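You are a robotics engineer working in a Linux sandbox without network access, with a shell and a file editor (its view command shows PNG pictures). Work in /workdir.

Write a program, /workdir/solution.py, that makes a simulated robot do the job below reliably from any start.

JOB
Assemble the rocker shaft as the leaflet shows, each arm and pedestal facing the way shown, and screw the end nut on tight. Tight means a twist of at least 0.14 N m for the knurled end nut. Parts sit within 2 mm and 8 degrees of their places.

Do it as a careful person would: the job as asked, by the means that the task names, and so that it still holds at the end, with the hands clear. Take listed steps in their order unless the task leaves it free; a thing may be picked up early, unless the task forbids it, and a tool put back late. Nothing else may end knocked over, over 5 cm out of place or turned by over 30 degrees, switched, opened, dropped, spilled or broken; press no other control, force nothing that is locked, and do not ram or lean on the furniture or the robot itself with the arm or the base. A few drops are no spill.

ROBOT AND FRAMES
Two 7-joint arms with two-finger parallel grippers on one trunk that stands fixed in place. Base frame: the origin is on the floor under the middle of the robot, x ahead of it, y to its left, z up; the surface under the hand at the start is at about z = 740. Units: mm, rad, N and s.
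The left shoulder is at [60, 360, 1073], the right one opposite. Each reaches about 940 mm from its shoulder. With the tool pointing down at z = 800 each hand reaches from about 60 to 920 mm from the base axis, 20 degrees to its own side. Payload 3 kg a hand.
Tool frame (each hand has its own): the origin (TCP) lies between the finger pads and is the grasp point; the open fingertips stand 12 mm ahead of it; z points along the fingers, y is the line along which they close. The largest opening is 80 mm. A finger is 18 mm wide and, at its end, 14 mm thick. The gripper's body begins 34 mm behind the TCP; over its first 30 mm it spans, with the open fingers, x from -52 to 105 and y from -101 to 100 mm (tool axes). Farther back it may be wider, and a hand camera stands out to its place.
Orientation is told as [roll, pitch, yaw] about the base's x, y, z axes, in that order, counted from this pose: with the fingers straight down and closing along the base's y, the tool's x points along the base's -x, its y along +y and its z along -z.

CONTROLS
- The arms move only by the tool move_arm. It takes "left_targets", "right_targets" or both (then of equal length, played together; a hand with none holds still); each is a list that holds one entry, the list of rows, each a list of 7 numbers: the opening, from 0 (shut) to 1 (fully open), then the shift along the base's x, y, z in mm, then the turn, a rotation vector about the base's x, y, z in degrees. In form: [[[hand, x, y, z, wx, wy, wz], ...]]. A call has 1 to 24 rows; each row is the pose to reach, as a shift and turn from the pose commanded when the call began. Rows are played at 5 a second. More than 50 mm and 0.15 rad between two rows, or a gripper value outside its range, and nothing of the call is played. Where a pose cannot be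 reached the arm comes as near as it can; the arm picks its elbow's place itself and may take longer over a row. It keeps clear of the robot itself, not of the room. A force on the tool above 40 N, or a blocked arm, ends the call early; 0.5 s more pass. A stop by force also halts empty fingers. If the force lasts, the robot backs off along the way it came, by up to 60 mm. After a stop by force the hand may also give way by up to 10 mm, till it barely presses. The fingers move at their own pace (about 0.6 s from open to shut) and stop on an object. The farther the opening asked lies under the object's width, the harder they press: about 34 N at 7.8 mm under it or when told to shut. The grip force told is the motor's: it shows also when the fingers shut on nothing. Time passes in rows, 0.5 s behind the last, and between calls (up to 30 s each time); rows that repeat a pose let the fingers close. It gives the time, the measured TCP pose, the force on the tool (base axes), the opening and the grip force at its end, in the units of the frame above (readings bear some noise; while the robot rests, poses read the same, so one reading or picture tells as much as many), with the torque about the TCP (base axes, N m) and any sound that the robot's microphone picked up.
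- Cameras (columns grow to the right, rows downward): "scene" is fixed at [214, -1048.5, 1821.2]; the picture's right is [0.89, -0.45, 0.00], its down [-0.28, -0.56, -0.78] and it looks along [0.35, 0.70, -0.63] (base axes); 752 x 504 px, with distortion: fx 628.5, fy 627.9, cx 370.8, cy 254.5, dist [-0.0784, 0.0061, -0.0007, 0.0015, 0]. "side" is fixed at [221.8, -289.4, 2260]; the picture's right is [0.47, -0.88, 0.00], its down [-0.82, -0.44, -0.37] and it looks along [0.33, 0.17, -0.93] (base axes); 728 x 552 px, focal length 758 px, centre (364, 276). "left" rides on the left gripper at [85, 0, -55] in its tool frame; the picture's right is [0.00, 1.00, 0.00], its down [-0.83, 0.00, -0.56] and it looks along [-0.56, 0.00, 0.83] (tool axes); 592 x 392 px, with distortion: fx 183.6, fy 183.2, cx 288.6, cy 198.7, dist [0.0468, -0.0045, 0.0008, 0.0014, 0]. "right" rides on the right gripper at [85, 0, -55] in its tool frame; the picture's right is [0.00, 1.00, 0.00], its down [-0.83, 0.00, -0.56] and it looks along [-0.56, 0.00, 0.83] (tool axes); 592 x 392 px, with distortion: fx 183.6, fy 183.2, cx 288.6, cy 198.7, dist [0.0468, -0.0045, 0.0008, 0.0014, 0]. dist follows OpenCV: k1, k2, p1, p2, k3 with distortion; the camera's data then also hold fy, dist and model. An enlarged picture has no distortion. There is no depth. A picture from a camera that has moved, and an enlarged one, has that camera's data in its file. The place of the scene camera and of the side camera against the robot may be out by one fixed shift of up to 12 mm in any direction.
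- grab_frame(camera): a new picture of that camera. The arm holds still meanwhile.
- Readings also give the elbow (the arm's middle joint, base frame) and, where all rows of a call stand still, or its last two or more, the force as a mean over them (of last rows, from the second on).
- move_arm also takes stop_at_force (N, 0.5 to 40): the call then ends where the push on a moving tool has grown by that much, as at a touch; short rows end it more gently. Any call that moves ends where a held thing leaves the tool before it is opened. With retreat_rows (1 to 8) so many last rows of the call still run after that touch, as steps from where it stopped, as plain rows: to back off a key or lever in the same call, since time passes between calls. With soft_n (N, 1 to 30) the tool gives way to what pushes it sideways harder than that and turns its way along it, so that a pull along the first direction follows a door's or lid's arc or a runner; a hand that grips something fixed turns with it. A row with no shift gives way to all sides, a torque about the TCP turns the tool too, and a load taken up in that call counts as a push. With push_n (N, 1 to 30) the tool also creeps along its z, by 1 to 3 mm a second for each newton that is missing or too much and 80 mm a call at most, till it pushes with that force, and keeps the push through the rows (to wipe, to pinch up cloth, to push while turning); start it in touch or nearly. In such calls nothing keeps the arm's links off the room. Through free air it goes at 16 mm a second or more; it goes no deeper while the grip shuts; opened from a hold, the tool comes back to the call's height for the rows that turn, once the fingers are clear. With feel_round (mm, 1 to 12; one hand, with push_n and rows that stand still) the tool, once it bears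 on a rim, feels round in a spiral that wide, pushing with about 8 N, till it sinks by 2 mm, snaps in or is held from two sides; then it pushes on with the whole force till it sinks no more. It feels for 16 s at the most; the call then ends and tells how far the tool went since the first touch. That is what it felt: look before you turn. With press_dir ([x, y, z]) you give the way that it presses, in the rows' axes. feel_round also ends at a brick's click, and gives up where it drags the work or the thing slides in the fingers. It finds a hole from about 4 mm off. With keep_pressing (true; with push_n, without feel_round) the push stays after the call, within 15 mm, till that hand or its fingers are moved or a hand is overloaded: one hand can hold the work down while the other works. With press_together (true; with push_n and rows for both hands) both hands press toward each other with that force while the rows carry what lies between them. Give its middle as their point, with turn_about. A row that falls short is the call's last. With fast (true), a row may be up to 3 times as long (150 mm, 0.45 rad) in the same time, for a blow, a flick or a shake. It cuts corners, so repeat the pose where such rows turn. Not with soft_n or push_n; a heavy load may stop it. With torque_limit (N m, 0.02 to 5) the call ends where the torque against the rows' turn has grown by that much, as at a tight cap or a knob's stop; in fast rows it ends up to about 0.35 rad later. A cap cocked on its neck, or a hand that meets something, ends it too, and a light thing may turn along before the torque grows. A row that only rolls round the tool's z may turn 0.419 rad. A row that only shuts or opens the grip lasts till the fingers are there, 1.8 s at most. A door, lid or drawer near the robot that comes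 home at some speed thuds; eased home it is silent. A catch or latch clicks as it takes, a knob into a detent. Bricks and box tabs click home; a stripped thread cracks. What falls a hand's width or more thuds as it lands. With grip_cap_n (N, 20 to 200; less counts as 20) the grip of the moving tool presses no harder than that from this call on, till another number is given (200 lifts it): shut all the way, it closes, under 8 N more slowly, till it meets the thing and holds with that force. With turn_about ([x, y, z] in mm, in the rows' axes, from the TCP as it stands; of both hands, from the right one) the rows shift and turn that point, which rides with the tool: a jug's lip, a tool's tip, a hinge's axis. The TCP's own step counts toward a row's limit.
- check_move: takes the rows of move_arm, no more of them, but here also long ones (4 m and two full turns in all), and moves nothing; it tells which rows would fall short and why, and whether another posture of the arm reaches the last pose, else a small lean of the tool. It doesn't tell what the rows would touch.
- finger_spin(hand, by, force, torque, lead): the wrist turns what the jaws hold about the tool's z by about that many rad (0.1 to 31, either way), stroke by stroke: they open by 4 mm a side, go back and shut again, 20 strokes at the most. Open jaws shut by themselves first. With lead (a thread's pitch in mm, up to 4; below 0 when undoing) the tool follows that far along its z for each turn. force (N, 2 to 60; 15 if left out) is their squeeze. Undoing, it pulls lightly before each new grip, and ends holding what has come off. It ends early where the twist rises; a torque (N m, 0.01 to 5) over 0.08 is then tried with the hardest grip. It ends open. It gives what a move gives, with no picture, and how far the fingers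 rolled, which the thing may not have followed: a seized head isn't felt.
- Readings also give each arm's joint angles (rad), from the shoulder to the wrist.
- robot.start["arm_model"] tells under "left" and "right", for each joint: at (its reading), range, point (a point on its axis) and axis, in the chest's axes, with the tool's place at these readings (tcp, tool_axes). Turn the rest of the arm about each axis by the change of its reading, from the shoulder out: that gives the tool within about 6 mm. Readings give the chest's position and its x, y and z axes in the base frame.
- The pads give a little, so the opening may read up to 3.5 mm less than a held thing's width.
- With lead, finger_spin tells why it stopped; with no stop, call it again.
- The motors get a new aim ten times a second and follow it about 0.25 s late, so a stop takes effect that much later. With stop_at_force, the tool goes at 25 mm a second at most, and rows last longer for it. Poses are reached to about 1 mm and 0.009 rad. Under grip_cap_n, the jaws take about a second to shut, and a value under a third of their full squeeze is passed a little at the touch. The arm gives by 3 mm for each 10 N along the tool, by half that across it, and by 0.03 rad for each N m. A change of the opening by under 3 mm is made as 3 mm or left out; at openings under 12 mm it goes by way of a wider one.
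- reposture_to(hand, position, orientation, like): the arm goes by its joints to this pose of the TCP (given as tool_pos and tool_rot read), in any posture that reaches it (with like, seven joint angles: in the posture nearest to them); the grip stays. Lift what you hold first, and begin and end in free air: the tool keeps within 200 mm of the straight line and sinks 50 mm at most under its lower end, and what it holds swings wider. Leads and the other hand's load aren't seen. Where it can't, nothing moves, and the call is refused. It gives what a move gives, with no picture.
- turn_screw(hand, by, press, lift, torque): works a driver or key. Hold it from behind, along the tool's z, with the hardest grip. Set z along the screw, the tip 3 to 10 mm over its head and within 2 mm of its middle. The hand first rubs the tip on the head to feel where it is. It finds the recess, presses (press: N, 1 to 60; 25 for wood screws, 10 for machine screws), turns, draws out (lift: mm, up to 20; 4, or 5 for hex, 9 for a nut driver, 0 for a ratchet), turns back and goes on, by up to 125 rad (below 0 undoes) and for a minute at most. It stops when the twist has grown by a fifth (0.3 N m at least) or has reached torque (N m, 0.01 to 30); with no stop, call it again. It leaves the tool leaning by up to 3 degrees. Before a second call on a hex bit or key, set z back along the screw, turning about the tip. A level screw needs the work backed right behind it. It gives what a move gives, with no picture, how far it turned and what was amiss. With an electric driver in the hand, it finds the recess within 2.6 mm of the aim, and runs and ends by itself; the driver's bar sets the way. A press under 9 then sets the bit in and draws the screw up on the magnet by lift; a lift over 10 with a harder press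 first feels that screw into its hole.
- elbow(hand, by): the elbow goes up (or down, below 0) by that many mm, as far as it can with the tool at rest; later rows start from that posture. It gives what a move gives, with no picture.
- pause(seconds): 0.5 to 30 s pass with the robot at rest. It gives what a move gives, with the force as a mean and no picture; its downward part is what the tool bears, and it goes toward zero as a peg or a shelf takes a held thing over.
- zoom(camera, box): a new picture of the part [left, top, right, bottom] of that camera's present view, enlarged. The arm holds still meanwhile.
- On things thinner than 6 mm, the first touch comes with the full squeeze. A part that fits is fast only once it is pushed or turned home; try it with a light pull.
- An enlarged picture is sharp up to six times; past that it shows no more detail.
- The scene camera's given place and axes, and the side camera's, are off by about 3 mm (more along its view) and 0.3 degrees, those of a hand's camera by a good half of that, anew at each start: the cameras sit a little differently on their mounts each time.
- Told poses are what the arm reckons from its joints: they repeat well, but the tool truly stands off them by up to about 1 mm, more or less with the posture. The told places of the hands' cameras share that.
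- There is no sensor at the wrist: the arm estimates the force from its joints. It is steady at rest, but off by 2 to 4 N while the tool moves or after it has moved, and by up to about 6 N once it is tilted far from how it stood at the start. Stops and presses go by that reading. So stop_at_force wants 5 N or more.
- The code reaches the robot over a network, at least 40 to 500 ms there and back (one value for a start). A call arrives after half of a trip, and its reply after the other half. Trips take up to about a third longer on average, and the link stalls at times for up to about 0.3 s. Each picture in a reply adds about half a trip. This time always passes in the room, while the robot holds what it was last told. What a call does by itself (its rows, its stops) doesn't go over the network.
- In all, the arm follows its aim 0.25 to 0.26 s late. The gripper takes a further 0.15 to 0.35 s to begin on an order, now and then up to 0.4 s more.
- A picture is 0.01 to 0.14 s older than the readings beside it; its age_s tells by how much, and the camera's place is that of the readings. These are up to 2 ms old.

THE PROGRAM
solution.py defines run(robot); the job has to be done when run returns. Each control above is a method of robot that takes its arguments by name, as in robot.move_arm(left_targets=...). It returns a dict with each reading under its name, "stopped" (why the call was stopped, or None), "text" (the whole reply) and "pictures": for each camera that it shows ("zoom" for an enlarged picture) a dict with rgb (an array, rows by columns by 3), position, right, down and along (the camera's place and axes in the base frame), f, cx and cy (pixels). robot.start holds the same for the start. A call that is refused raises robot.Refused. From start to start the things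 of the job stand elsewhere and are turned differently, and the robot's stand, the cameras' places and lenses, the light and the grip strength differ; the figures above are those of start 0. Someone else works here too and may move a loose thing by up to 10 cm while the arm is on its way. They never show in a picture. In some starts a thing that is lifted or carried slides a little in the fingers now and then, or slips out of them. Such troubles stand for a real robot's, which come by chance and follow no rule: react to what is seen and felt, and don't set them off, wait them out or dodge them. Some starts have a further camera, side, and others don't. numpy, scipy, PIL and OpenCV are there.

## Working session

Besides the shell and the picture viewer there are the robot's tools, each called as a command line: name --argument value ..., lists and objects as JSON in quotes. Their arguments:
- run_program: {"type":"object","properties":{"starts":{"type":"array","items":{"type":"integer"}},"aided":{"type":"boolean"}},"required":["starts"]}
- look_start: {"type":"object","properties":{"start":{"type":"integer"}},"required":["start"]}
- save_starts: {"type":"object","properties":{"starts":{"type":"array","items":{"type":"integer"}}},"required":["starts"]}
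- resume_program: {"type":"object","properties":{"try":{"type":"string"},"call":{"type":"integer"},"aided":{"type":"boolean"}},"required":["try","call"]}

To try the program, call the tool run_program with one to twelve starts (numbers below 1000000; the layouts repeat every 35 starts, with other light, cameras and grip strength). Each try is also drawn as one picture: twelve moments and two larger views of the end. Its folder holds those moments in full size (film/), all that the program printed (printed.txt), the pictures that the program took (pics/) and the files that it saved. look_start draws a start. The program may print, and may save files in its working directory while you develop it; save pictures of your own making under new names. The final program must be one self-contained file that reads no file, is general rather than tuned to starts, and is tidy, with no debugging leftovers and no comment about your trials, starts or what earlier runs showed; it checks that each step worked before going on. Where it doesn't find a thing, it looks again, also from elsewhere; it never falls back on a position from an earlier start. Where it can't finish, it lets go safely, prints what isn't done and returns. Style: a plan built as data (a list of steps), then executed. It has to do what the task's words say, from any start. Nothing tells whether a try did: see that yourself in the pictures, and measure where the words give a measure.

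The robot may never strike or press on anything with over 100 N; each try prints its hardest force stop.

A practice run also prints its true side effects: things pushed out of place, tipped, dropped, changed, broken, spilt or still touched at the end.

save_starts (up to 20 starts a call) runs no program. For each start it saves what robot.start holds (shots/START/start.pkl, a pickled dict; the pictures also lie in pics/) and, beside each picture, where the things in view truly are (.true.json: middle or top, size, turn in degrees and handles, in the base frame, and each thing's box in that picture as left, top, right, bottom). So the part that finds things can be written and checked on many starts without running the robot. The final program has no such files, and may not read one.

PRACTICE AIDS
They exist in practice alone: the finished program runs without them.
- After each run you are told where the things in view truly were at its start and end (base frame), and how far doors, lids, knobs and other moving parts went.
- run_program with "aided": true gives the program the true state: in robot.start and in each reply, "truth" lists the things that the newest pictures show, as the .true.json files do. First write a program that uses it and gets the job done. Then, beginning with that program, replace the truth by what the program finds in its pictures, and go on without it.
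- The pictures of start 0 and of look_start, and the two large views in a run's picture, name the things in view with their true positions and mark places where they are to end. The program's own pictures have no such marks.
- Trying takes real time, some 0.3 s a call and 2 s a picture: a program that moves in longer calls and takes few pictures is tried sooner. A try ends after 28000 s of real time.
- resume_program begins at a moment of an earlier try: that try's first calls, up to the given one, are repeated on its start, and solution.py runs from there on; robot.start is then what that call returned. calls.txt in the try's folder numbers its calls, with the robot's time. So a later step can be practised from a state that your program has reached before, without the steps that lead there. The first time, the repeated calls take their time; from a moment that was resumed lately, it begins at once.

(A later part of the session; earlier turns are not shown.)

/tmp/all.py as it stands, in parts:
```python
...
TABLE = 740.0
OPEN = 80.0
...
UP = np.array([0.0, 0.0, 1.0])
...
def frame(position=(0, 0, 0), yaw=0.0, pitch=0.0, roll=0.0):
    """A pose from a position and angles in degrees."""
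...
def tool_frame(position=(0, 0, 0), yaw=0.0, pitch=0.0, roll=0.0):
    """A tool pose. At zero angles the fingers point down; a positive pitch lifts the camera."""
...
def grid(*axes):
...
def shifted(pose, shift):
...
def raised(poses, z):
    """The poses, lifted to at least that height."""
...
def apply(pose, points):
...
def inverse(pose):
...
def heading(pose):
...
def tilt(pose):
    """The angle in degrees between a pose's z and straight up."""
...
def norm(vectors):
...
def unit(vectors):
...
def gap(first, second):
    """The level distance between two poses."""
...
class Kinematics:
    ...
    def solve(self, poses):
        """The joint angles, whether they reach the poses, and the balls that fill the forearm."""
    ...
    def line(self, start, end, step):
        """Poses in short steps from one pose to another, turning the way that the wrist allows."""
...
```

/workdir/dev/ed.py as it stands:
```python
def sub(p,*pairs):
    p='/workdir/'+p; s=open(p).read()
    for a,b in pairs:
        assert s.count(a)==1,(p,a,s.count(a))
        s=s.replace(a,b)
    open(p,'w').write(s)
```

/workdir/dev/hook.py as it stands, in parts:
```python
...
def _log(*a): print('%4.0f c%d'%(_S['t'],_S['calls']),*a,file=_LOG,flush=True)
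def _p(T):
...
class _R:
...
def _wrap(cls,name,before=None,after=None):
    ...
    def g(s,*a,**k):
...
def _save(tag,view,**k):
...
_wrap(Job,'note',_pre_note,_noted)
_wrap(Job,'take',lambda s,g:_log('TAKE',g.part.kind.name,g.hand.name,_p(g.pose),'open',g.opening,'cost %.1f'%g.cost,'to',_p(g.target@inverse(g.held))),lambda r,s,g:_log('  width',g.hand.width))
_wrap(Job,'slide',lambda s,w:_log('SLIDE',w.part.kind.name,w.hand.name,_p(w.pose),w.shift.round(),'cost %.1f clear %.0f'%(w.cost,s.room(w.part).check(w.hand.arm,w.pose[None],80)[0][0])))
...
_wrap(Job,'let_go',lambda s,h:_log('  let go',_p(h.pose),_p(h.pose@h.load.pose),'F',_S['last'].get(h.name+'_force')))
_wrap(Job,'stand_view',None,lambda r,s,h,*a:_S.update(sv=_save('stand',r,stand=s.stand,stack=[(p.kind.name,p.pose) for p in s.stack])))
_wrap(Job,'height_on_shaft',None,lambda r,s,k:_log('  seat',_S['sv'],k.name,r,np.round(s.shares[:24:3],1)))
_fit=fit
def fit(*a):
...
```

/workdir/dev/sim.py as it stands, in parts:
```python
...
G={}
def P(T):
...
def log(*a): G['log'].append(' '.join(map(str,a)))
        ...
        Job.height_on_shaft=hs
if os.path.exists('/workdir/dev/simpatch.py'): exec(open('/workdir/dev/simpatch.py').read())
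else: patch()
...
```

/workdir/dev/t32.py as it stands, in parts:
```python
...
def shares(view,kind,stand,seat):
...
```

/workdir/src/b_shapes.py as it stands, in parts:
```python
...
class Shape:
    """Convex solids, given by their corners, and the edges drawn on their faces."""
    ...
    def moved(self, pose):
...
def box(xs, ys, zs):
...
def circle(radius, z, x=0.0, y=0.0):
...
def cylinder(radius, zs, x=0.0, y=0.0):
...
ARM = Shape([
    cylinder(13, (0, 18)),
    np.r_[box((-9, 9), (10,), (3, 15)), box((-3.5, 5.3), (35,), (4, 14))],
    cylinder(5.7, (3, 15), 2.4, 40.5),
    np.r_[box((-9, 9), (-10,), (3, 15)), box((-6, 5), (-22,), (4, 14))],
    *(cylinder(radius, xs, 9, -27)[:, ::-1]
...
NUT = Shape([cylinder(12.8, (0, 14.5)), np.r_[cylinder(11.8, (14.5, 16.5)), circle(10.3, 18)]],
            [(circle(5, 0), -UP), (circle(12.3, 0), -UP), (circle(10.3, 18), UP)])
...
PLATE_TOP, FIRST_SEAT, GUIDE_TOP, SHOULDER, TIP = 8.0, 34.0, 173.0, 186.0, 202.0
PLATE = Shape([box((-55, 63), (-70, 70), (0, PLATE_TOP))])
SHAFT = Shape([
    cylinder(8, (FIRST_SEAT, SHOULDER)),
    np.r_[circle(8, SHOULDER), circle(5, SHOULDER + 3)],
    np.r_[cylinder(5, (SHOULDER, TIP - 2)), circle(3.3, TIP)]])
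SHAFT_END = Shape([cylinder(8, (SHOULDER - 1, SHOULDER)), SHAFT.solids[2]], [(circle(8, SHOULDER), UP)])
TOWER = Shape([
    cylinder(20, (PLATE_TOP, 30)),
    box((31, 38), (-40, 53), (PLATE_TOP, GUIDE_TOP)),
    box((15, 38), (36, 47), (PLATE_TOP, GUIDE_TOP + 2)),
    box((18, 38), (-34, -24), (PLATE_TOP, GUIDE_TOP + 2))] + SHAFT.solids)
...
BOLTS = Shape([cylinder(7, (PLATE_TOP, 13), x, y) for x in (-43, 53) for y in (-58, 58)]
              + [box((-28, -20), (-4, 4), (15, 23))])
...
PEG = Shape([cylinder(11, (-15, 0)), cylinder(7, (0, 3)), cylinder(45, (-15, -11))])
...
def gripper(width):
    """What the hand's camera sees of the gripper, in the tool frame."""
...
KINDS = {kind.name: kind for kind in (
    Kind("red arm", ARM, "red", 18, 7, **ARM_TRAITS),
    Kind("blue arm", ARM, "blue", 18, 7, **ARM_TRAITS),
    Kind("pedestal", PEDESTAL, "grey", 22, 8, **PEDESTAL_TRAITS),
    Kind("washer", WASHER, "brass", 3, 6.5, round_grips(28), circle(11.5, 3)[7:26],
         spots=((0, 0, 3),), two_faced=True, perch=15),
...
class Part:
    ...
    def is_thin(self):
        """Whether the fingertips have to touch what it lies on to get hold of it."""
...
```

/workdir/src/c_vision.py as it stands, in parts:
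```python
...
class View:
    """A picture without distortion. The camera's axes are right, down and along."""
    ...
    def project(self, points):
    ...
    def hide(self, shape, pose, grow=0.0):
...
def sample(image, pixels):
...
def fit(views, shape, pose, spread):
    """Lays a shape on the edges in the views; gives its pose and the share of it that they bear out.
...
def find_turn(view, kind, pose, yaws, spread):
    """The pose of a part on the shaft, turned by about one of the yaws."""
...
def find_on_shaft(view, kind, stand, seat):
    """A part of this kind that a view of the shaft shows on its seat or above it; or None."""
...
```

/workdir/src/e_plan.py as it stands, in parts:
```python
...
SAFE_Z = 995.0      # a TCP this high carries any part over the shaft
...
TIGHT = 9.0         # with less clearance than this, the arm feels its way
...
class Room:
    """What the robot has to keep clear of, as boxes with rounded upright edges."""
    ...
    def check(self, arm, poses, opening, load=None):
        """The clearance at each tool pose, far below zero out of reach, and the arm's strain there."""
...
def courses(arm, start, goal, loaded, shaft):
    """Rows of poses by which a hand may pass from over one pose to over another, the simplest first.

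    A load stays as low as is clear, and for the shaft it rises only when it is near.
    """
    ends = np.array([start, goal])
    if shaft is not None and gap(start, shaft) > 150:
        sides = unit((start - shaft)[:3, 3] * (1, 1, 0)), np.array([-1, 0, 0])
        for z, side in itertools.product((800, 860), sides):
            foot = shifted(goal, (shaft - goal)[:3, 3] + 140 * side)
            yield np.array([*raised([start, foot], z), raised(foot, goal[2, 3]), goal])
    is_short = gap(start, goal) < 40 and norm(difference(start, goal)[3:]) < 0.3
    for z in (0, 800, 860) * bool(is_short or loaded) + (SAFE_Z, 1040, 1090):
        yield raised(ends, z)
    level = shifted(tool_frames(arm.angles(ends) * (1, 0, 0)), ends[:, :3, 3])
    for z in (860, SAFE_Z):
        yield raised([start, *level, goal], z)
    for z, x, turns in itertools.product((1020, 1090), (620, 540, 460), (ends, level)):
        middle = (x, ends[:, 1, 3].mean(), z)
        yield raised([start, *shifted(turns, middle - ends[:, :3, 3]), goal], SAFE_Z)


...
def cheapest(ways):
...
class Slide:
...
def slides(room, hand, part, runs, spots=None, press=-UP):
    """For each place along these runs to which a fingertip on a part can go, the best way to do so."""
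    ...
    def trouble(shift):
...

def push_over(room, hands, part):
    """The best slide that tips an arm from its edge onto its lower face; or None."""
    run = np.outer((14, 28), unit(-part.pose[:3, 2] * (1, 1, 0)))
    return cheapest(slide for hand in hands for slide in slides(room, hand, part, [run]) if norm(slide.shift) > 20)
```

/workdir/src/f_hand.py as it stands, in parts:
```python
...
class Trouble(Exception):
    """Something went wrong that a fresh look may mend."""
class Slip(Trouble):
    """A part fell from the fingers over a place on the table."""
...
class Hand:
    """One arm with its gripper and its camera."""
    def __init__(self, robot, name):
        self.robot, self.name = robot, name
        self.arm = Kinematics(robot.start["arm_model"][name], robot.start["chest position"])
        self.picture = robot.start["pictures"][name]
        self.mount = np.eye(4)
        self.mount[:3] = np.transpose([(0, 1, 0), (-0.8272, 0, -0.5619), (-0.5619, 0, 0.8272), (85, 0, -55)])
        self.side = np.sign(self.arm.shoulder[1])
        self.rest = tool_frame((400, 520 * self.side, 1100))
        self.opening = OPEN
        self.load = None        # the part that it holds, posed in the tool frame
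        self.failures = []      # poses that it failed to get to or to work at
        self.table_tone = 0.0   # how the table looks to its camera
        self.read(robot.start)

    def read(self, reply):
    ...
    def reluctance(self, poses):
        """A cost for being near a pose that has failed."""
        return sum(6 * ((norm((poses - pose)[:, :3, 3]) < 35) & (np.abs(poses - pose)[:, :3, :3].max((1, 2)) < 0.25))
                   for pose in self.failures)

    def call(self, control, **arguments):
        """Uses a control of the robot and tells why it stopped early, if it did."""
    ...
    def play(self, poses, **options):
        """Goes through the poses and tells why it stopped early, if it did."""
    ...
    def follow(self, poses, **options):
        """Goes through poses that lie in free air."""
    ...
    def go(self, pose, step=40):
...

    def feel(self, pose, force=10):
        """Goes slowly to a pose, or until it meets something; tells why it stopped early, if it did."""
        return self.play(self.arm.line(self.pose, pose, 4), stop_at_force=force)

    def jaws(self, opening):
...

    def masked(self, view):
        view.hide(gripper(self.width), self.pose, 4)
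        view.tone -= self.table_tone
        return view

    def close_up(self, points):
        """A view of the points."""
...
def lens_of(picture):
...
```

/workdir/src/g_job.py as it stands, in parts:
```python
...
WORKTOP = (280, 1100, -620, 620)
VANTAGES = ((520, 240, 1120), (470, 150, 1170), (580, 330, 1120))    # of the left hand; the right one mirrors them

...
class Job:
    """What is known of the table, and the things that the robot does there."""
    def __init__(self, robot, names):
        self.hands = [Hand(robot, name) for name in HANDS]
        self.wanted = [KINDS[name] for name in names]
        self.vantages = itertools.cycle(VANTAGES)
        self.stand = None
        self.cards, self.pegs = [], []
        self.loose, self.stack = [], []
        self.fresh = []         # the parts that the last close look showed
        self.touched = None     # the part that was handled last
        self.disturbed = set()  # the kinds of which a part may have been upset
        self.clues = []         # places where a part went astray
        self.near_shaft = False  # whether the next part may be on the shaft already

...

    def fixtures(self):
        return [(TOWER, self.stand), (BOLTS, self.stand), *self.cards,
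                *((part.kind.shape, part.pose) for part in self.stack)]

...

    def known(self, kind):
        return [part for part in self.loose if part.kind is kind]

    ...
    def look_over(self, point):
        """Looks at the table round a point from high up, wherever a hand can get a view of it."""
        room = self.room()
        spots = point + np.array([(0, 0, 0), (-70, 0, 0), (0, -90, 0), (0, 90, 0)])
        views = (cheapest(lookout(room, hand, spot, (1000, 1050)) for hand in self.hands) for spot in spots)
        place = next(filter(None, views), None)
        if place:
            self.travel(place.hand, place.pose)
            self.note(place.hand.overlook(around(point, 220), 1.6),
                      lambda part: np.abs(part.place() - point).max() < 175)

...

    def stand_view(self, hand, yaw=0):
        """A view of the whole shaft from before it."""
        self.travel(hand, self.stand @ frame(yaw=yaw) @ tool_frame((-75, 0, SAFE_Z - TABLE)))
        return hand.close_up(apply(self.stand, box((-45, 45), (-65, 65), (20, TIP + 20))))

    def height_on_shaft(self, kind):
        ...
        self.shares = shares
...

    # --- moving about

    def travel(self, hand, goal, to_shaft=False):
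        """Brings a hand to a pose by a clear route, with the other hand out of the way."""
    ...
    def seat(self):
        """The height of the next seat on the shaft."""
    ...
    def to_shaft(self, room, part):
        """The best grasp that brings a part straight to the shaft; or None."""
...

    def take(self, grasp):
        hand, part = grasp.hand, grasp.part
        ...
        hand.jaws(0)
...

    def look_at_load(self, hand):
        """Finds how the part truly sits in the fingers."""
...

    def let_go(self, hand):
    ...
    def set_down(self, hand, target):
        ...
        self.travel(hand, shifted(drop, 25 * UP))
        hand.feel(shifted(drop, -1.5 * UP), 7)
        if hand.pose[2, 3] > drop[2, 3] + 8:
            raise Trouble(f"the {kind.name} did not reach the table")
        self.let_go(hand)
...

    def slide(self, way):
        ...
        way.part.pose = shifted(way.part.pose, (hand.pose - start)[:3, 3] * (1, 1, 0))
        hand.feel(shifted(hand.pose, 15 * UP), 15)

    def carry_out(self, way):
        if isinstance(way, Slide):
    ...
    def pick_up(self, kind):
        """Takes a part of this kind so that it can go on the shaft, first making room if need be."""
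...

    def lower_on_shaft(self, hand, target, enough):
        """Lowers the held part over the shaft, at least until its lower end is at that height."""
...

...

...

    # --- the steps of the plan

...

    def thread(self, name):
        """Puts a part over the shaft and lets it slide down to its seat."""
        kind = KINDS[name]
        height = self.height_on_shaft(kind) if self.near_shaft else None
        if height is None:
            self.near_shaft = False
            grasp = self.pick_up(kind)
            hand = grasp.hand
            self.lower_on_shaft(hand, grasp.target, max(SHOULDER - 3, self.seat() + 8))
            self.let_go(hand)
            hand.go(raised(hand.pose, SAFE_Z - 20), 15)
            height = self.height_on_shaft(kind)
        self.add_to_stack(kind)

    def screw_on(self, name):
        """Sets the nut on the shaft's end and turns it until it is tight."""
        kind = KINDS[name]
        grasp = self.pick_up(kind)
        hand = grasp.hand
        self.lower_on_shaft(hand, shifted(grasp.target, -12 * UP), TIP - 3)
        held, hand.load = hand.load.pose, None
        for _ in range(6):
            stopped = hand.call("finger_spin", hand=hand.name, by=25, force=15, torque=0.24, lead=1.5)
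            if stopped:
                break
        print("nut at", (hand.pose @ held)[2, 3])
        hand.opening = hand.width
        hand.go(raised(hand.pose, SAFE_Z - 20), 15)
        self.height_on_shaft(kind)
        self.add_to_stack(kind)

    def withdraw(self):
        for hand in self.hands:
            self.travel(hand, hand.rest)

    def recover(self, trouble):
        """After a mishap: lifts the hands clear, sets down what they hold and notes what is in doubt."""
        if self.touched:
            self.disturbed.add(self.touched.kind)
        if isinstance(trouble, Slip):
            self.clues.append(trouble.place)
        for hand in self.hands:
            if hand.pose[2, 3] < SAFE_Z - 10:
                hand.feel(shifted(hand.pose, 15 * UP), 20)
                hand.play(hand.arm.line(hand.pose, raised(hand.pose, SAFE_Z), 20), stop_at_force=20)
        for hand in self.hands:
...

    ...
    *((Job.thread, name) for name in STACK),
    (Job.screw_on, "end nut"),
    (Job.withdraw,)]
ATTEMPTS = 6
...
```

```bash
cd /workdir/dev && cat > /tmp/p3.py <<'EOF'
import sys; sys.path.insert(0,'/workdir/dev')
from ed import sub
sub('src/b_shapes.py',
('''SHAFT_END = Shape([cylinder(8, (SHOULDER - 1, SHOULDER)), SHAFT.solids[2]], [(circle(8, SHOULDER), UP)])
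''','''SHAFT_END = Shape([cylinder(8, (SHOULDER - 1, SHOULDER)), SHAFT.solids[2]],
                  [(circle(8, SHOULDER), UP)]).moved(frame((0, 0, -SHOULDER)))
'''))
sub('src/f_hand.py',
('''        self.failures = []      # poses that it failed to get to or to work at
''','''        self.failures = []      # poses that it failed to get to or to work at, in the present step
'''),
('''        return sum(6 * ((norm((poses - pose)[:, :3, 3]) < 35) & (np.abs(poses - pose)[:, :3, :3].max((1, 2)) < 0.25))
                   for pose in self.failures)
''','''        offs = (np.abs(poses - pose) for pose in self.failures)
        return sum(6 * ((norm(off[:, :2, 3]) < 25) & (off[:, :3, :3].max((1, 2)) < 0.25)) for off in offs)

    def load_balls(self):
        return self.load and load_balls(self.load.kind.shape, self.load.pose)
'''),
('''    def feel(self, pose, force=10):
        """Goes slowly to a pose, or until it meets something; tells why it stopped early, if it did."""
        return self.play(self.arm.line(self.pose, pose, 4), stop_at_force=force)
''','''    def feel(self, pose, force=10, step=4):
        """Goes slowly to a pose, or until it meets something; tells why it stopped early, if it did."""
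        return self.play(self.arm.line(self.pose, pose, step), stop_at_force=force)
'''),
('''    def masked(self, view):
''','''    def sees(self, poses, points):
        """Whether, from each of the poses, the camera sees all the points past the gripper and its load."""
        view = View(self.picture["rgb"], self.mount, lens_of(self.picture))
        view.hide(gripper(self.width), np.eye(4), 6)
        view.hide(self.load.kind.shape, self.load.pose, 6)
        return sample(view.clear, view.project((points - poses[:, None, :3, 3]) @ poses[:, :3, :3])).min(1) > 0.5

    def masked(self, view):
'''))
sub('src/e_plan.py',
('''def push_over(room, hands, part):''','''def nudge(room, hands, part, spot, press):
    """The best way to bring a fingertip down before a spot on a part and press it level; or None."""
    run = np.array([-back * press + lift * UP for back, lift in ((12, 0), (24, 0), (24, 30), (24, 60), (24, 100), (24, 150))])
    way = cheapest(slide for hand in hands for slide in slides(room, hand, part, [run], spot[None], press)
                   if slide.shift[2] == run[-1, 2])
    return way and replace(way, shift=run[1])


def push_over(room, hands, part):'''))
s=open('/workdir/src/g_job.py').read()
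def between(a,b,new):
    global s
    i=s.index(a); j=s.index(b,i); s=s[:i]+new+s[j:]
between('    def fixtures(self):','    def known(self','''    def fixtures(self, without=None):
        return [(TOWER, self.stand), (BOLTS, self.stand), *self.cards,
                *((part.kind.shape, part.pose) for part in self.stack if part is not without)]

    def room(self, without=None, extras=()):
        return Room([(PLATE, self.stand), *self.fixtures(without), *extras, *((PEG, pose) for pose in self.pegs),
                     *((part.kind.shape, part.pose) for part in self.loose if part is not without)])

''')
between('    def stand_view(self','    # --- moving about','''    def stand_view(self, hand=None, yaw=0):
        """A view of the whole shaft from before it, by the nearer hand if none is named."""
        hand = hand or min(self.hands, key=lambda hand: gap(hand.pose, self.stand))
        hand.opening = OPEN
        self.travel(hand, self.stand @ frame(yaw=yaw) @ tool_frame((-75, 0, SAFE_Z - TABLE)))
        return hand.close_up(apply(self.stand, box((-45, 45), (-65, 65), (20, TIP + 20))))

    def on_shaft(self, kind):
        """The next part, if a look shows it on the shaft."""
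        return find_on_shaft(self.stand_view(), kind, self.stand, self.seat())

    def turn_of(self, part):
        """By how many degrees a part on the shaft is turned from the way that it should face."""
        return heading(inverse(self.stand) @ part.pose) * part.kind.facing

    def is_seated(self, part):
        return part.pose[2, 3] < TABLE + self.seat() + 5 and abs(self.turn_of(part)) < 17

    def worst_arm(self):
        """Looks how the arms on the shaft are turned, and gives the one that is turned most."""
        view = self.stand_view()
        for part in self.stack[::-1]:
            if part.kind.shape is ARM:
                square = self.stand @ frame((0, 0, part.pose[2, 3] - TABLE))
                part.pose = find_turn(view, part.kind, square, range(-16, 17, 2), (0.5, 0.5, 0, 0, 0, 1.5))
            view.hide(part.kind.shape, part.pose, 1)
        return max(self.stack, key=lambda part: abs(self.turn_of(part)))

    def sight_shaft(self, hand, above):
        """Finds the shaft's end anew with the hand that is about to use it, from a little beside a pose."""
        shifts = grid(range(-80, 81, 10), range(-80, 81, 10), (10,))
        poses = shifted(np.tile(above, (len(shifts), 1, 1)), shifts)
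        marks = apply(self.stand, box((-10, 10), (-10, 10), (SHOULDER, TIP)))
        slants = norm(unit(marks.mean(0) - (poses @ hand.mount)[:, :3, 3])[:, :2])
        good = hand.sees(poses, marks) & (self.room().check(hand.arm, poses, hand.width, hand.load_balls())[0] > TIGHT)
        if good.any():
            self.travel(hand, poses[good][np.argmin((norm(shifts) / 100 + 2 * slants ** 2)[good])], to_shaft=True)
            end, share = fit([hand.close_up(marks)], SHAFT_END, shifted(self.stand, SHOULDER * UP), (1, 1, 0, 0, 0, 0))
            if share > 0.5:
                self.stand = shifted(end, -SHOULDER * UP)

''')
s=s.replace('''        room = self.room()
        load = hand.load and load_balls(hand.load.kind.shape, hand.load.pose)
        opening = max(hand.opening, hand.width)
''','''        self.errand = hand, goal
        room, load, opening = self.room(), hand.load_balls(), max(hand.opening, hand.width)
''')
s=s.replace('''        self.touched = None     # the part that was handled last
''','''        self.touched = None     # the part that was handled last
        self.errand = None      # the hand that set out last, and its goal
''')
between('    def take(self, grasp):','    def look_at_load','''    def grip(self, grasp):
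        """Shuts the jaws on a part."""
        hand, part = grasp.hand, grasp.part
        hand.opening = grasp.opening
        self.travel(hand, shifted(grasp.pose, 30 * UP))
        self.touched = part
        stopped = hand.feel(shifted(grasp.pose, -6 * part.is_thin() * UP), 8 if part.is_thin() else 10)
        if stopped and hand.pose[2, 3] > grasp.pose[2, 3] - part.is_thin():
            raise Trouble(f"the fingers met something on their way to the {part.kind.name}")
        held = shifted(grasp.held, (hand.pose - grasp.pose)[2, 3] * part.is_thin() * UP)
        hand.jaws(0)
        if abs(hand.width + 1 - grasp.width) > 4:
            hand.jaws(grasp.opening)
            raise Trouble(f"the jaws did not shut on the {part.kind.name}")
        self.loose = [other for other in self.loose if other is not part]
        hand.load = Part(part.kind, held)

    def take(self, grasp, lift=30):
        self.grip(grasp)
        grasp.hand.follow(grasp.hand.arm.line(grasp.hand.pose, shifted(grasp.pose, lift * UP), 5), stop_at_force=15)

''')
s=s.replace('''        hand.feel(shifted(drop, -1.5 * UP), 7)
        if hand.pose[2, 3] > drop[2, 3] + 8:
''','''        for force in (7, 12):
            if hand.pose[2, 3] > drop[2, 3] + 5:
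                hand.feel(shifted(drop, -1.5 * UP), force)
        if hand.pose[2, 3] > drop[2, 3] + 8:
''')
s=s.replace('''        hand.feel(shifted(hand.pose, 15 * UP), 15)

''','''        hand.failures.append(way.pose)
        hand.feel(shifted(hand.pose, 15 * UP), 15)

''')
between('    def lower_on_shaft','    # --- the steps of the plan','''    def way_to(self, part):
        """A grasp of a part that is on the shaft already."""
        grasp = self.to_shaft(self.room(), part)
        if grasp is None:
            raise Trouble(f"the {part.kind.name} is caught where no hand can take it")
        return grasp

    def lower_on_shaft(self, grasp):
        """Lowers the held part over the shaft's end, as far as the grasp's target or the nut's thread."""
        def tool(z, x=0.0, y=0.0, turn=0.0):
            return self.stand @ frame((x, y, z), yaw + turn) @ inverse(hand.load.pose)

        def height():
            return (hand.pose @ hand.load.pose)[2, 3] - TABLE

        hand, yaw, goal = grasp.hand, heading(inverse(self.stand) @ grasp.target), grasp.target[2, 3] - TABLE
        self.near_shaft = True
        for x, y, turn in ((0, 0, 0), (0, 0, 3), (-1, 0, -3), (1, 0, 0), (0, 1, 5), (0, -1, -5)):
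            if not (x or y):
                self.sight_shaft(hand, tool(TIP + 10))
            self.travel(hand, tool(TIP + 10), to_shaft=True)
            self.look_at_load(hand)
            hand.go(tool(TIP + 8, x, y, turn), 5)
            if hand.load.kind.shape is NUT:
                if hand.feel(tool(TIP - 12, x, y)) and height() < TIP - 3:
                    return
            else:
                heights = np.r_[TIP + 4:SHOULDER:-4, SHOULDER:max(goal, SHOULDER - 4):-1.3, SHOULDER - 6:goal:-3, goal]
                hand.play([tool(z, x, y, turn) for z in heights if z >= goal], stop_at_force=10)
                if height() < goal + 2.5:
                    return
            hand.go(shifted(hand.pose, (TIP + 10 - height()) * UP), 5)
        raise Trouble(f"the {hand.load.kind.name} does not go on the shaft")

    def tighten(self, hand):
        """Turns the nut that the hand holds on the thread; tells whether it came tight on its seat."""
        def excess():
            return (hand.pose @ nut.pose)[2, 3] - TABLE - self.seat()

        nut, hand.load, stopped = hand.load, None, None
        for _ in range(5):
            if not stopped and excess() > -3:
                stopped = hand.call("finger_spin", hand=hand.name, by=25, force=15, torque=NUT_TORQUE, lead=NUT_PITCH)
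        is_tight = "torque" in (stopped or "")
        if is_tight and excess() > 4.5:
            hand.call("finger_spin", hand=hand.name, by=-12, force=30, lead=-NUT_PITCH)
            hand.load, is_tight = nut if 20 < hand.width < 28 else None, False
        hand.opening = 0 if hand.load else hand.width
        return is_tight

    def push_arm(self, part, depths):
        """Turns an arm on the shaft back by pressing on whichever of its ends sticks out."""
        turn, press = self.turn_of(part), self.stand[:3, 0]
        end = part, turn > 0
        depths[end] = depths[end] + abs(turn) / 2 if end in depths else 0
        spot = apply(self.stand, ARM_ENDS[turn > 0]) + (part.pose[2, 3] - TABLE) * UP
        way = nudge(self.room(part), self.hands, part, spot, press)
        if way:
            way.hand.opening = way.opening
            self.travel(way.hand, shifted(way.pose, way.shift))
            way.hand.feel(shifted(way.pose, min(depths[end], 6) * press), 15)
            way.hand.go(shifted(way.pose, way.shift), 8)

    def add_to_stack(self, kind):
        self.stack.append(Part(kind, self.stand @ frame((0, 0, self.seat()))))
        self.near_shaft, self.touched, self.clues = False, None, []
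        for hand in self.hands:
            hand.failures = []

''')
between('    def thread(self, name):','    def withdraw','''    def thread(self, name):
        """Puts a part over the shaft and lets it slide down to its seat."""
        kind = KINDS[name]
        part = self.near_shaft and self.on_shaft(kind)
        if not (part and self.is_seated(part)):
            self.near_shaft = bool(part)
            if part:
                grasp = self.way_to(part)
                self.take(grasp, TABLE + TIP + 10 - part.pose[2, 3])
            else:
                grasp = self.pick_up(kind)
            self.lower_on_shaft(grasp)
            self.let_go(grasp.hand)
            grasp.hand.go(raised(grasp.hand.pose, SAFE_Z - 20), 15)
            part = self.on_shaft(kind)
            if not part:
                raise Slip(f"the {name} is not on the shaft", self.stand[:3, 3])
            if not self.is_seated(part):
                raise Trouble(f"the {name} has not gone down to its seat")
        self.add_to_stack(kind)

    def square_arms(self):
        """Turns back the arms that have swung round on their way down the shaft."""
        arm, depths = self.worst_arm(), {}
        for _ in range(8):
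            if abs(self.turn_of(arm)) < 4.5:
                return
            self.push_arm(arm, depths)
            arm = self.worst_arm()
        if abs(self.turn_of(arm)) > 7.5:
            raise Trouble(f"a {arm.kind.name} stays turned by {self.turn_of(arm):.0f} degrees")

    def screw_on(self, name):
        """Sets the nut on the shaft's end and turns it until it is tight."""
        kind = KINDS[name]
        nut = self.near_shaft and self.on_shaft(kind)
        self.near_shaft = bool(nut)
        if nut:
            grasp = self.way_to(nut)
            self.grip(grasp)
        else:
            grasp = self.pick_up(kind)
            self.lower_on_shaft(grasp)
        if not self.tighten(grasp.hand):
            raise Trouble(f"the {name} has not come tight on its seat")
        grasp.hand.go(raised(grasp.hand.pose, SAFE_Z - 20), 15)
        nut = self.on_shaft(kind)
        if not (nut and self.is_seated(nut)):
            raise Trouble(f"the {name} is not on its seat")
        self.add_to_stack(kind)

''')
s=s.replace('''            self.clues.append(trouble.place)
''','''            self.clues.append(trouble.place)
        elif self.errand:
            hand, goal = self.errand
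            hand.failures.append(goal)
''')
s=s.replace('''    (Job.screw_on, "end nut"),
''','''    (Job.square_arms,),
    (Job.screw_on, "end nut"),
    (Job.square_arms,),
''')
s=s.replace('''VANTAGES = ((520''','''NUT_TORQUE, NUT_PITCH = 0.24, 1.5
ARM_ENDS = {True: (-4.6, 30, 9), False: (-17.5, -27, 9)}    # where a push turns an arm clockwise, or the other way
VANTAGES = ((520''')
open('/workdir/src/g_job.py','w').write(s)
EOF
python3 /tmp/p3.py && cat > simpatch.py <<'EOF'
def _on_shaft(s,kind):
    s.stand_view(); return Part(kind,s.stand@frame((0,0,s.seat()))) if G.pop('put',0) else None
Job.on_shaft=_on_shaft
_lo=Job.lower_on_shaft
def _lower(s,g):
    if g.hand.load.kind.shape is NUT:
        f=Hand.feel; Hand.feel=lambda h,p,*a:(f(h,shifted(p,6*UP),*a),'stop')[1]
        try: _lo(s,g)
        finally: Hand.feel=f
    else: _lo(s,g)
    G['put']=1
Job.lower_on_shaft=_lower
def _tighten(s,h): h.load=None; h.opening=h.width=33; return True
Job.tighten=_tighten
def _worst(s):
    s.stand_view(); arms=[p for p in s.stack if p.kind.shape is ARM]
    todo=G.setdefault('turns%d'%id(s),[(i,t) for i in range(4) for t in (10,-10)] if os.environ.get('NUDGE') else [])
    for p in arms: p.pose=s.stand@frame((0,0,p.pose[2,3]-TABLE))
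    if todo:
        i,t=todo.pop(); arms[i].pose=arms[i].pose@frame(yaw=t); return arms[i]
    return arms[0]
Job.worst_arm=_worst
import lib
_nudge=nudge
def nudge_(room,hands,part,spot,press):
    w=_nudge(room,hands,part,spot,press); log('NUDGE',np.round(spot-G['job'].stand[:3,3]),*((w.hand.name,P(w.pose),'cost %.1f'%w.cost) if w else ('NONE',))); return w
lib.nudge=nudge_
def fit_(v,sh,pose,sp):
    h=G['job'].errand[0]; c=apply(inverse(h.pose@h.mount),pose[:3,3]); log('  sight',P(h.pose),np.round(c[:2]/c[2],2),'slant %.0f'%np.degrees(np.arcsin(norm(unit(pose[:3,3]-(h.pose@h.mount)[:3,3])[:2])))); return pose,1
lib.fit=fit_
EOF
export OMP_NUM_THREADS=1; NUDGE=1 python3 sim.py 1 2 7 8; cat /tmp/sim_2_0.txt
```

```text
L1/0 FAIL aside 0 slides [] troubles 6 worst 9 calls 164 cpu 9
L2/0 ok aside 1 slides [] troubles 0 worst -2 calls 286 cpu 17
L7/0 ok aside 0 slides [] troubles 0 worst -2 calls 273 cpu 12
L8/0 ok aside 0 slides [5, 14] troubles 1 worst -2 calls 306 cpu 28
ASIDE pedestal right (140,-101,764|-23,-18,14) cost 11.5 clear 7 17 (-237,169,764|127,-18,0)
take washer right (-15,-167,763|124,0,0) cost 4.9 clear 7 7 (0,0,916|-0,0,0)
  sight (60,0,970|-0,0,0) [-0.   -0.36] slant 14
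take red arm left (93,220,756|-46,-9,0) cost 9.5 clear 8 7 (-0,1,931|-72,-9,-0)
  sight (20,-69,978|-72,-9,-0) [ 0.03 -0.59] slant 13
take pedestal right (-253,49,759|44,10,-0) cost 5.6 clear 8 8 (1,0,927|0,10,-0)
  sight (21,0,981|-0,10,-0) [ 0.   -0.02] slant 23
take blue arm right (-151,89,756|-171,0,0) cost 6.5 clear 8 7 (0,0,931|90,0,0)
  sight (0,60,978|90,0,0) [ 0.   -0.38] slant 13
take washer right (54,-219,763|2,0,0) cost 4.9 clear 7 7 (0,0,916|-0,0,0)
  sight (60,0,970|0,0,0) [ 0.   -0.36] slant 14
take spring right (6,-327,760|-14,0,0) cost 4.8 clear 8 6 (-0,0,928|-0,0,0)
  sight (50,0,982|0,0,0) [ 0.  -0.3] slant 18
take washer right (-5,-229,763|10,0,0) cost 4.9 clear 7 7 (0,0,916|-0,0,0)
  sight (60,0,970|0,0,0) [-0.   -0.36] slant 14
take blue arm left (-51,242,756|-149,0,0) cost 7.1 clear 8 7 (0,0,931|-90,0,0)
  sight (0,-50,978|-90,0,0) [ 0.   -0.29] slant 18
take pedestal right (-240,170,759|-53,0,0) cost 6.4 clear 8 8 (0,0,927|-0,0,0)
  sight (50,0,981|-0,0,0) [-0.  -0.3] slant 18
take red arm left (44,373,756|-68,0,0) cost 9.6 clear 8 7 (-0,0,931|72,0,0)
  sight (20,50,978|72,0,0) [ 0.03 -0.32] slant 16
take washer right (44,-156,763|1,0,0) cost 6.5 clear 7 4 (0,0,936|-42,0,0)
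  sight (50,-40,970|-42,0,0) [-0.04 -0.41] slant 12
NUDGE [-18. -27. 174.] right (-50,-72,920|-27,-0,6) cost 2.2
   ! clearance -1 right (-50,-72,920|-27,-0,6) {'stop_at_force': 15}
NUDGE [ -5.  30. 174.] right (-24,80,926|12,0,0) cost 2.4
   ! clearance -2 right (-24,80,926|12,0,0) {'stop_at_force': 15}
   ! clearance -2 right (-48,80,926|12,0,0) {}
NUDGE [-18. -27. 134.] right (-73,-26,876|74,-47,0) cost 3.7
   ! clearance -0 right (-73,-26,876|74,-47,0) {'stop_at_force': 15}
NUDGE [ -5.  30. 134.] right (-59,16,875|120,48,-0) cost 4.3
   ! clearance -2 right (-59,16,875|120,48,-0) {'stop_at_force': 15}
   ! clearance -2 right (-83,16,875|120,48,-0) {}
NUDGE [-18. -27.  86.] right (-73,-29,829|79,-44,-1) cost 3.7
   ! clearance -0 right (-73,-29,829|79,-44,-1) {'stop_at_force': 15}
NUDGE [-5. 30. 86.] right (-60,30,827|105,53,0) cost 4.3
   ! clearance -2 right (-60,30,827|105,53,0) {'stop_at_force': 15}
   ! clearance -2 right (-84,30,827|105,53,0) {}
NUDGE [-18. -27.  46.] right (-73,-31,790|-101,44,-0) cost 3.8
   ! clearance -1 right (-73,-31,790|-101,44,-0) {'stop_at_force': 15}
NUDGE [-5. 30. 46.] right (-60,25,786|109,51,-2) cost 4.4
   ! clearance -2 right (-60,25,786|109,51,-2) {'stop_at_force': 15}
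   ! clearance -2 right (-84,25,786|109,51,-2) {}
take end nut left (-139,-75,758|-4,0,0) cost 3.9 clear 8 12 (0,0,960|-12,0,0)
  sight (30,0,980|-12,0,0) [-0.05 -0.13] slant 27
```

```bash
cd /workdir/dev && tail -22 /tmp/sim_1_0.txt; grep -B3 -A3 PRINT /tmp/sim_8_0.txt
```

```text
take washer right (63,-193,763|6,0,0) cost 4.9 clear 7 7 (0,0,916|0,0,0)
  sight (40,-10,970|-0,0,0) [ 0.09 -0.17] slant 25
take red arm left (7,332,757|-90,-18,0) cost 10.5 clear 8 6 (-1,2,929|-72,-18,-0)
  sight (-11,-38,979|-72,-18,-0) [ 0.22 -0.23] slant 41
take pedestal right (-113,-71,759|117,0,0) cost 4.8 clear 8 8 (0,0,927|0,0,0)
  sight (30,0,981|-0,0,0) [-0.   -0.13] slant 27
take blue arm right (-134,95,756|17,0,0) cost 6.5 clear 8 7 (0,0,931|90,0,0)
  sight (0,60,978|90,0,0) [ 0.   -0.38] slant 13
take washer right (-11,-146,763|8,0,0) cost 4.9 clear 7 7 (-0,0,916|-0,0,0)
PRINT thread washer - the right hand has no clear route
take washer right (-130,60,755|8,0,0) cost 4.4 clear 8 8 (0,0,923|-0,0,0)
PRINT thread washer - the right hand has no clear route
take washer right (-130,60,755|8,0,0) cost 4.4 clear 8 8 (0,0,923|-0,0,0)
PRINT thread washer - the right hand has no clear route
take washer right (-130,60,755|8,0,0) cost 4.4 clear 8 8 (0,0,923|-0,0,0)
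PRINT thread washer - the right hand has no clear route
take washer right (-130,60,755|8,0,0) cost 4.4 clear 8 8 (-0,0,923|-0,0,0)
PRINT thread washer - the right hand has no clear route
take washer right (-130,60,755|8,0,0) cost 4.4 clear 8 8 (-0,-0,923|-0,0,0)
PRINT thread washer - the right hand has no clear route
take red arm right (-185,10,756|69,0,0) cost 7.3 clear 8 7 (0,-0,931|90,0,0)
  sight (-10,40,978|90,0,0) [-0.09 -0.2 ] slant 23
take pedestal right (-106,-81,759|3,0,0) cost 4.6 clear 8 8 (0,0,927|0,0,0)
PRINT thread pedestal - the right hand has no clear route
take pedestal right (-190,-0,759|3,0,0) cost 5.1 clear 8 8 (0,0,927|0,0,0)
  sight (30,-10,981|0,0,0) [ 0.08 -0.13] slant 27
take blue arm left (-92,145,756|-148,-9,0) cost 8.4 clear 8 6 (0,1,931|-90,-9,0)
```

```bash
cd /workdir/dev && cat > /tmp/p4.py <<'EOF'
import sys; sys.path.insert(0,'/workdir/dev')
from ed import sub
sub('src/e_plan.py',
('for z in (0, 800, 860) * bool(is_short or loaded) +','for z in (0, 800, 860, ends[:, 2, 3].max()) * bool(is_short or loaded) +'))
sub('src/g_job.py',
('''        good = hand.sees(poses, marks) & (self.room().check(hand.arm, poses, hand.width, hand.load_balls())[0] > TIGHT)
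        if good.any():
            self.travel(hand, poses[good][np.argmin((norm(shifts) / 100 + 2 * slants ** 2)[good])], to_shaft=True)
''','''        clearance, strain = self.room().check(hand.arm, poses, hand.width, hand.load_balls())
        good = hand.sees(poses, marks) & (clearance > TIGHT) & hand.arm.solve(shifted(poses, 20 * UP))[1]
        if good.any():
            costs = norm(shifts) / 100 + 3 * slants ** 2 + strain / 3
            self.travel(hand, poses[good][costs[good].argmin()], to_shaft=True)
'''))
sub('dev/hook.py',
('''_wrap(Job,'take',lambda s,g:_log(''','''_wrap(Job,'grip',lambda s,g:_log('''),
('''lambda r,s,h,*a:_S.update(sv=''','''lambda r,s,*a:_S.update(sv='''),
('''_wrap(Job,'height_on_shaft',None,lambda r,s,k:_log('  seat',_S['sv'],k.name,r,np.round(s.shares[:24:3],1)))
''','''_wrap(Job,'on_shaft',None,lambda r,s,k:_log('  seat',_S['sv'],k.name,r and 'dz %.1f turn %.0f tilt %.0f'%(r.pose[2,3]-TABLE-s.seat(),s.turn_of(r),tilt(r.pose))))
def _arms(r,s):
    T=[t for t in _S['truth'] if 'rocker arm' in t['name'] and norm(np.array(t['centre'][:2])-s.stand[:2,3])<15]
    _log('  arms',_S['sv'],[round(s.turn_of(p),1) for p in s.stack if p.kind.shape is ARM],'true',[t['yaw']+90 for t in sorted(T,key=lambda t:t['centre'][2])])
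_wrap(Job,'worst_arm',None,_arms)
_wrap(Job,'push_arm',None,lambda r,s,p,d:_log('  pushed',p.kind.name,round(p.pose[2,3]),s.errand[0].name,_p(s.errand[1]),[round(v,1) for v in d.values()]))
def _pre_sight(s,h,a): _S['stand']=s.stand; _S['close']=None
def _post_sight(r,s,h,a):
    if _S['close'] is None: return _log('  no sight')
    _log('  sight',_save('sight',_S['close'],stand=_S['stand'],tool=h.pose,hand=h.name),h.name,_p(h.pose),'stand',np.round(s.stand[:2,3],2),'moved',np.round((s.stand-_S['stand'])[:2,3],1),'share %.2f'%_S['share'])
_wrap(Job,'sight_shaft',_pre_sight,_post_sight)
_wrap(Job,'tighten',lambda s,h:_S.update(nut=h.load.pose) or _log('  nut from',_p(h.pose@h.load.pose)),lambda r,s,h:_log('  nut at',_p(h.pose@_S['nut']),r,h.width))
'''))
EOF
python3 /tmp/p4.py; export OMP_NUM_THREADS=1; NUDGE=1 python3 sim.py; grep -l NONE /tmp/sim_*_0.txt; cd ..; python3 dev/build.py dev/hook.py
```

```text
L0/0 ok aside 2 slides [12] troubles 0 worst -2 calls 298 cpu 21
L1/0 ok aside 0 slides [] troubles 0 worst -2 calls 271 cpu 13
L2/0 ok aside 1 slides [] troubles 0 worst -2 calls 286 cpu 19
L3/0 ok aside 1 slides [] troubles 0 worst -2 calls 282 cpu 15
L4/0 ok aside 1 slides [6] troubles 0 worst -2 calls 288 cpu 19
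L5/0 ok aside 3 slides [13, 9] troubles 1 worst -99 calls 328 cpu 115
L6/0 ok aside 0 slides [12] troubles 0 worst -2 calls 274 cpu 21
L7/0 ok aside 0 slides [] troubles 0 worst -2 calls 273 cpu 14
L8/0 ok aside 0 slides [5, 14] troubles 0 worst -2 calls 285 cpu 30
L9/0 ok aside 3 slides [6, 14] troubles 0 worst -2 calls 322 cpu 63
L10/0 ok aside 2 slides [14] troubles 0 worst -2 calls 300 cpu 23
L11/0 ok aside 1 slides [] troubles 0 worst -2 calls 284 cpu 13
L12/0 ok aside 1 slides [] troubles 0 worst -2 calls 284 cpu 21
L13/0 ok aside 3 slides [8, 8] troubles 0 worst -2 calls 316 cpu 33
L14/0 ok aside 0 slides [] troubles 0 worst -2 calls 265 cpu 13
L15/0 ok aside 0 slides [] troubles 0 worst -2 calls 269 cpu 11
L16/0 ok aside 2 slides [7] troubles 0 worst -2 calls 300 cpu 19
L17/0 ok aside 1 slides [] troubles 0 worst -2 calls 282 cpu 12
L18/0 ok aside 0 slides [] troubles 0 worst -2 calls 267 cpu 12
L19/0 ok aside 1 slides [9] troubles 0 worst -2 calls 286 cpu 24
L20/0 ok aside 1 slides [12] troubles 0 worst -2 calls 289 cpu 31
L21/0 ok aside 1 slides [] troubles 0 worst -2 calls 283 cpu 12
L22/0 ok aside 0 slides [] troubles 0 worst -2 calls 270 cpu 11
L23/0 ok aside 0 slides [4] troubles 0 worst -2 calls 271 cpu 33
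L24/0 FAIL aside 1 slides [] troubles 6 worst 9 calls 159 cpu 12
L25/0 ok aside 1 slides [2, 6] troubles 0 worst -2 calls 301 cpu 38
L26/0 ok aside 1 slides [10] troubles 0 worst -2 calls 292 cpu 20
L27/0 ok aside 1 slides [14] troubles 0 worst -2 calls 289 cpu 16
L28/0 ok aside 0 slides [] troubles 0 worst -2 calls 273 cpu 12
L29/0 ok aside 1 slides [] troubles 0 worst -2 calls 284 cpu 18
L30/0 ok aside 1 slides [13, 9] troubles 0 worst -2 calls 304 cpu 50
L31/0 ok aside 0 slides [8] troubles 0 worst -2 calls 273 cpu 26
L32/0 ok aside 2 slides [4] troubles 0 worst -2 calls 306 cpu 20
L33/0 ok aside 1 slides [5] troubles 0 worst -2 calls 297 cpu 24
L34/0 ok aside 0 slides [] troubles 0 worst -2 calls 271 cpu 11
```

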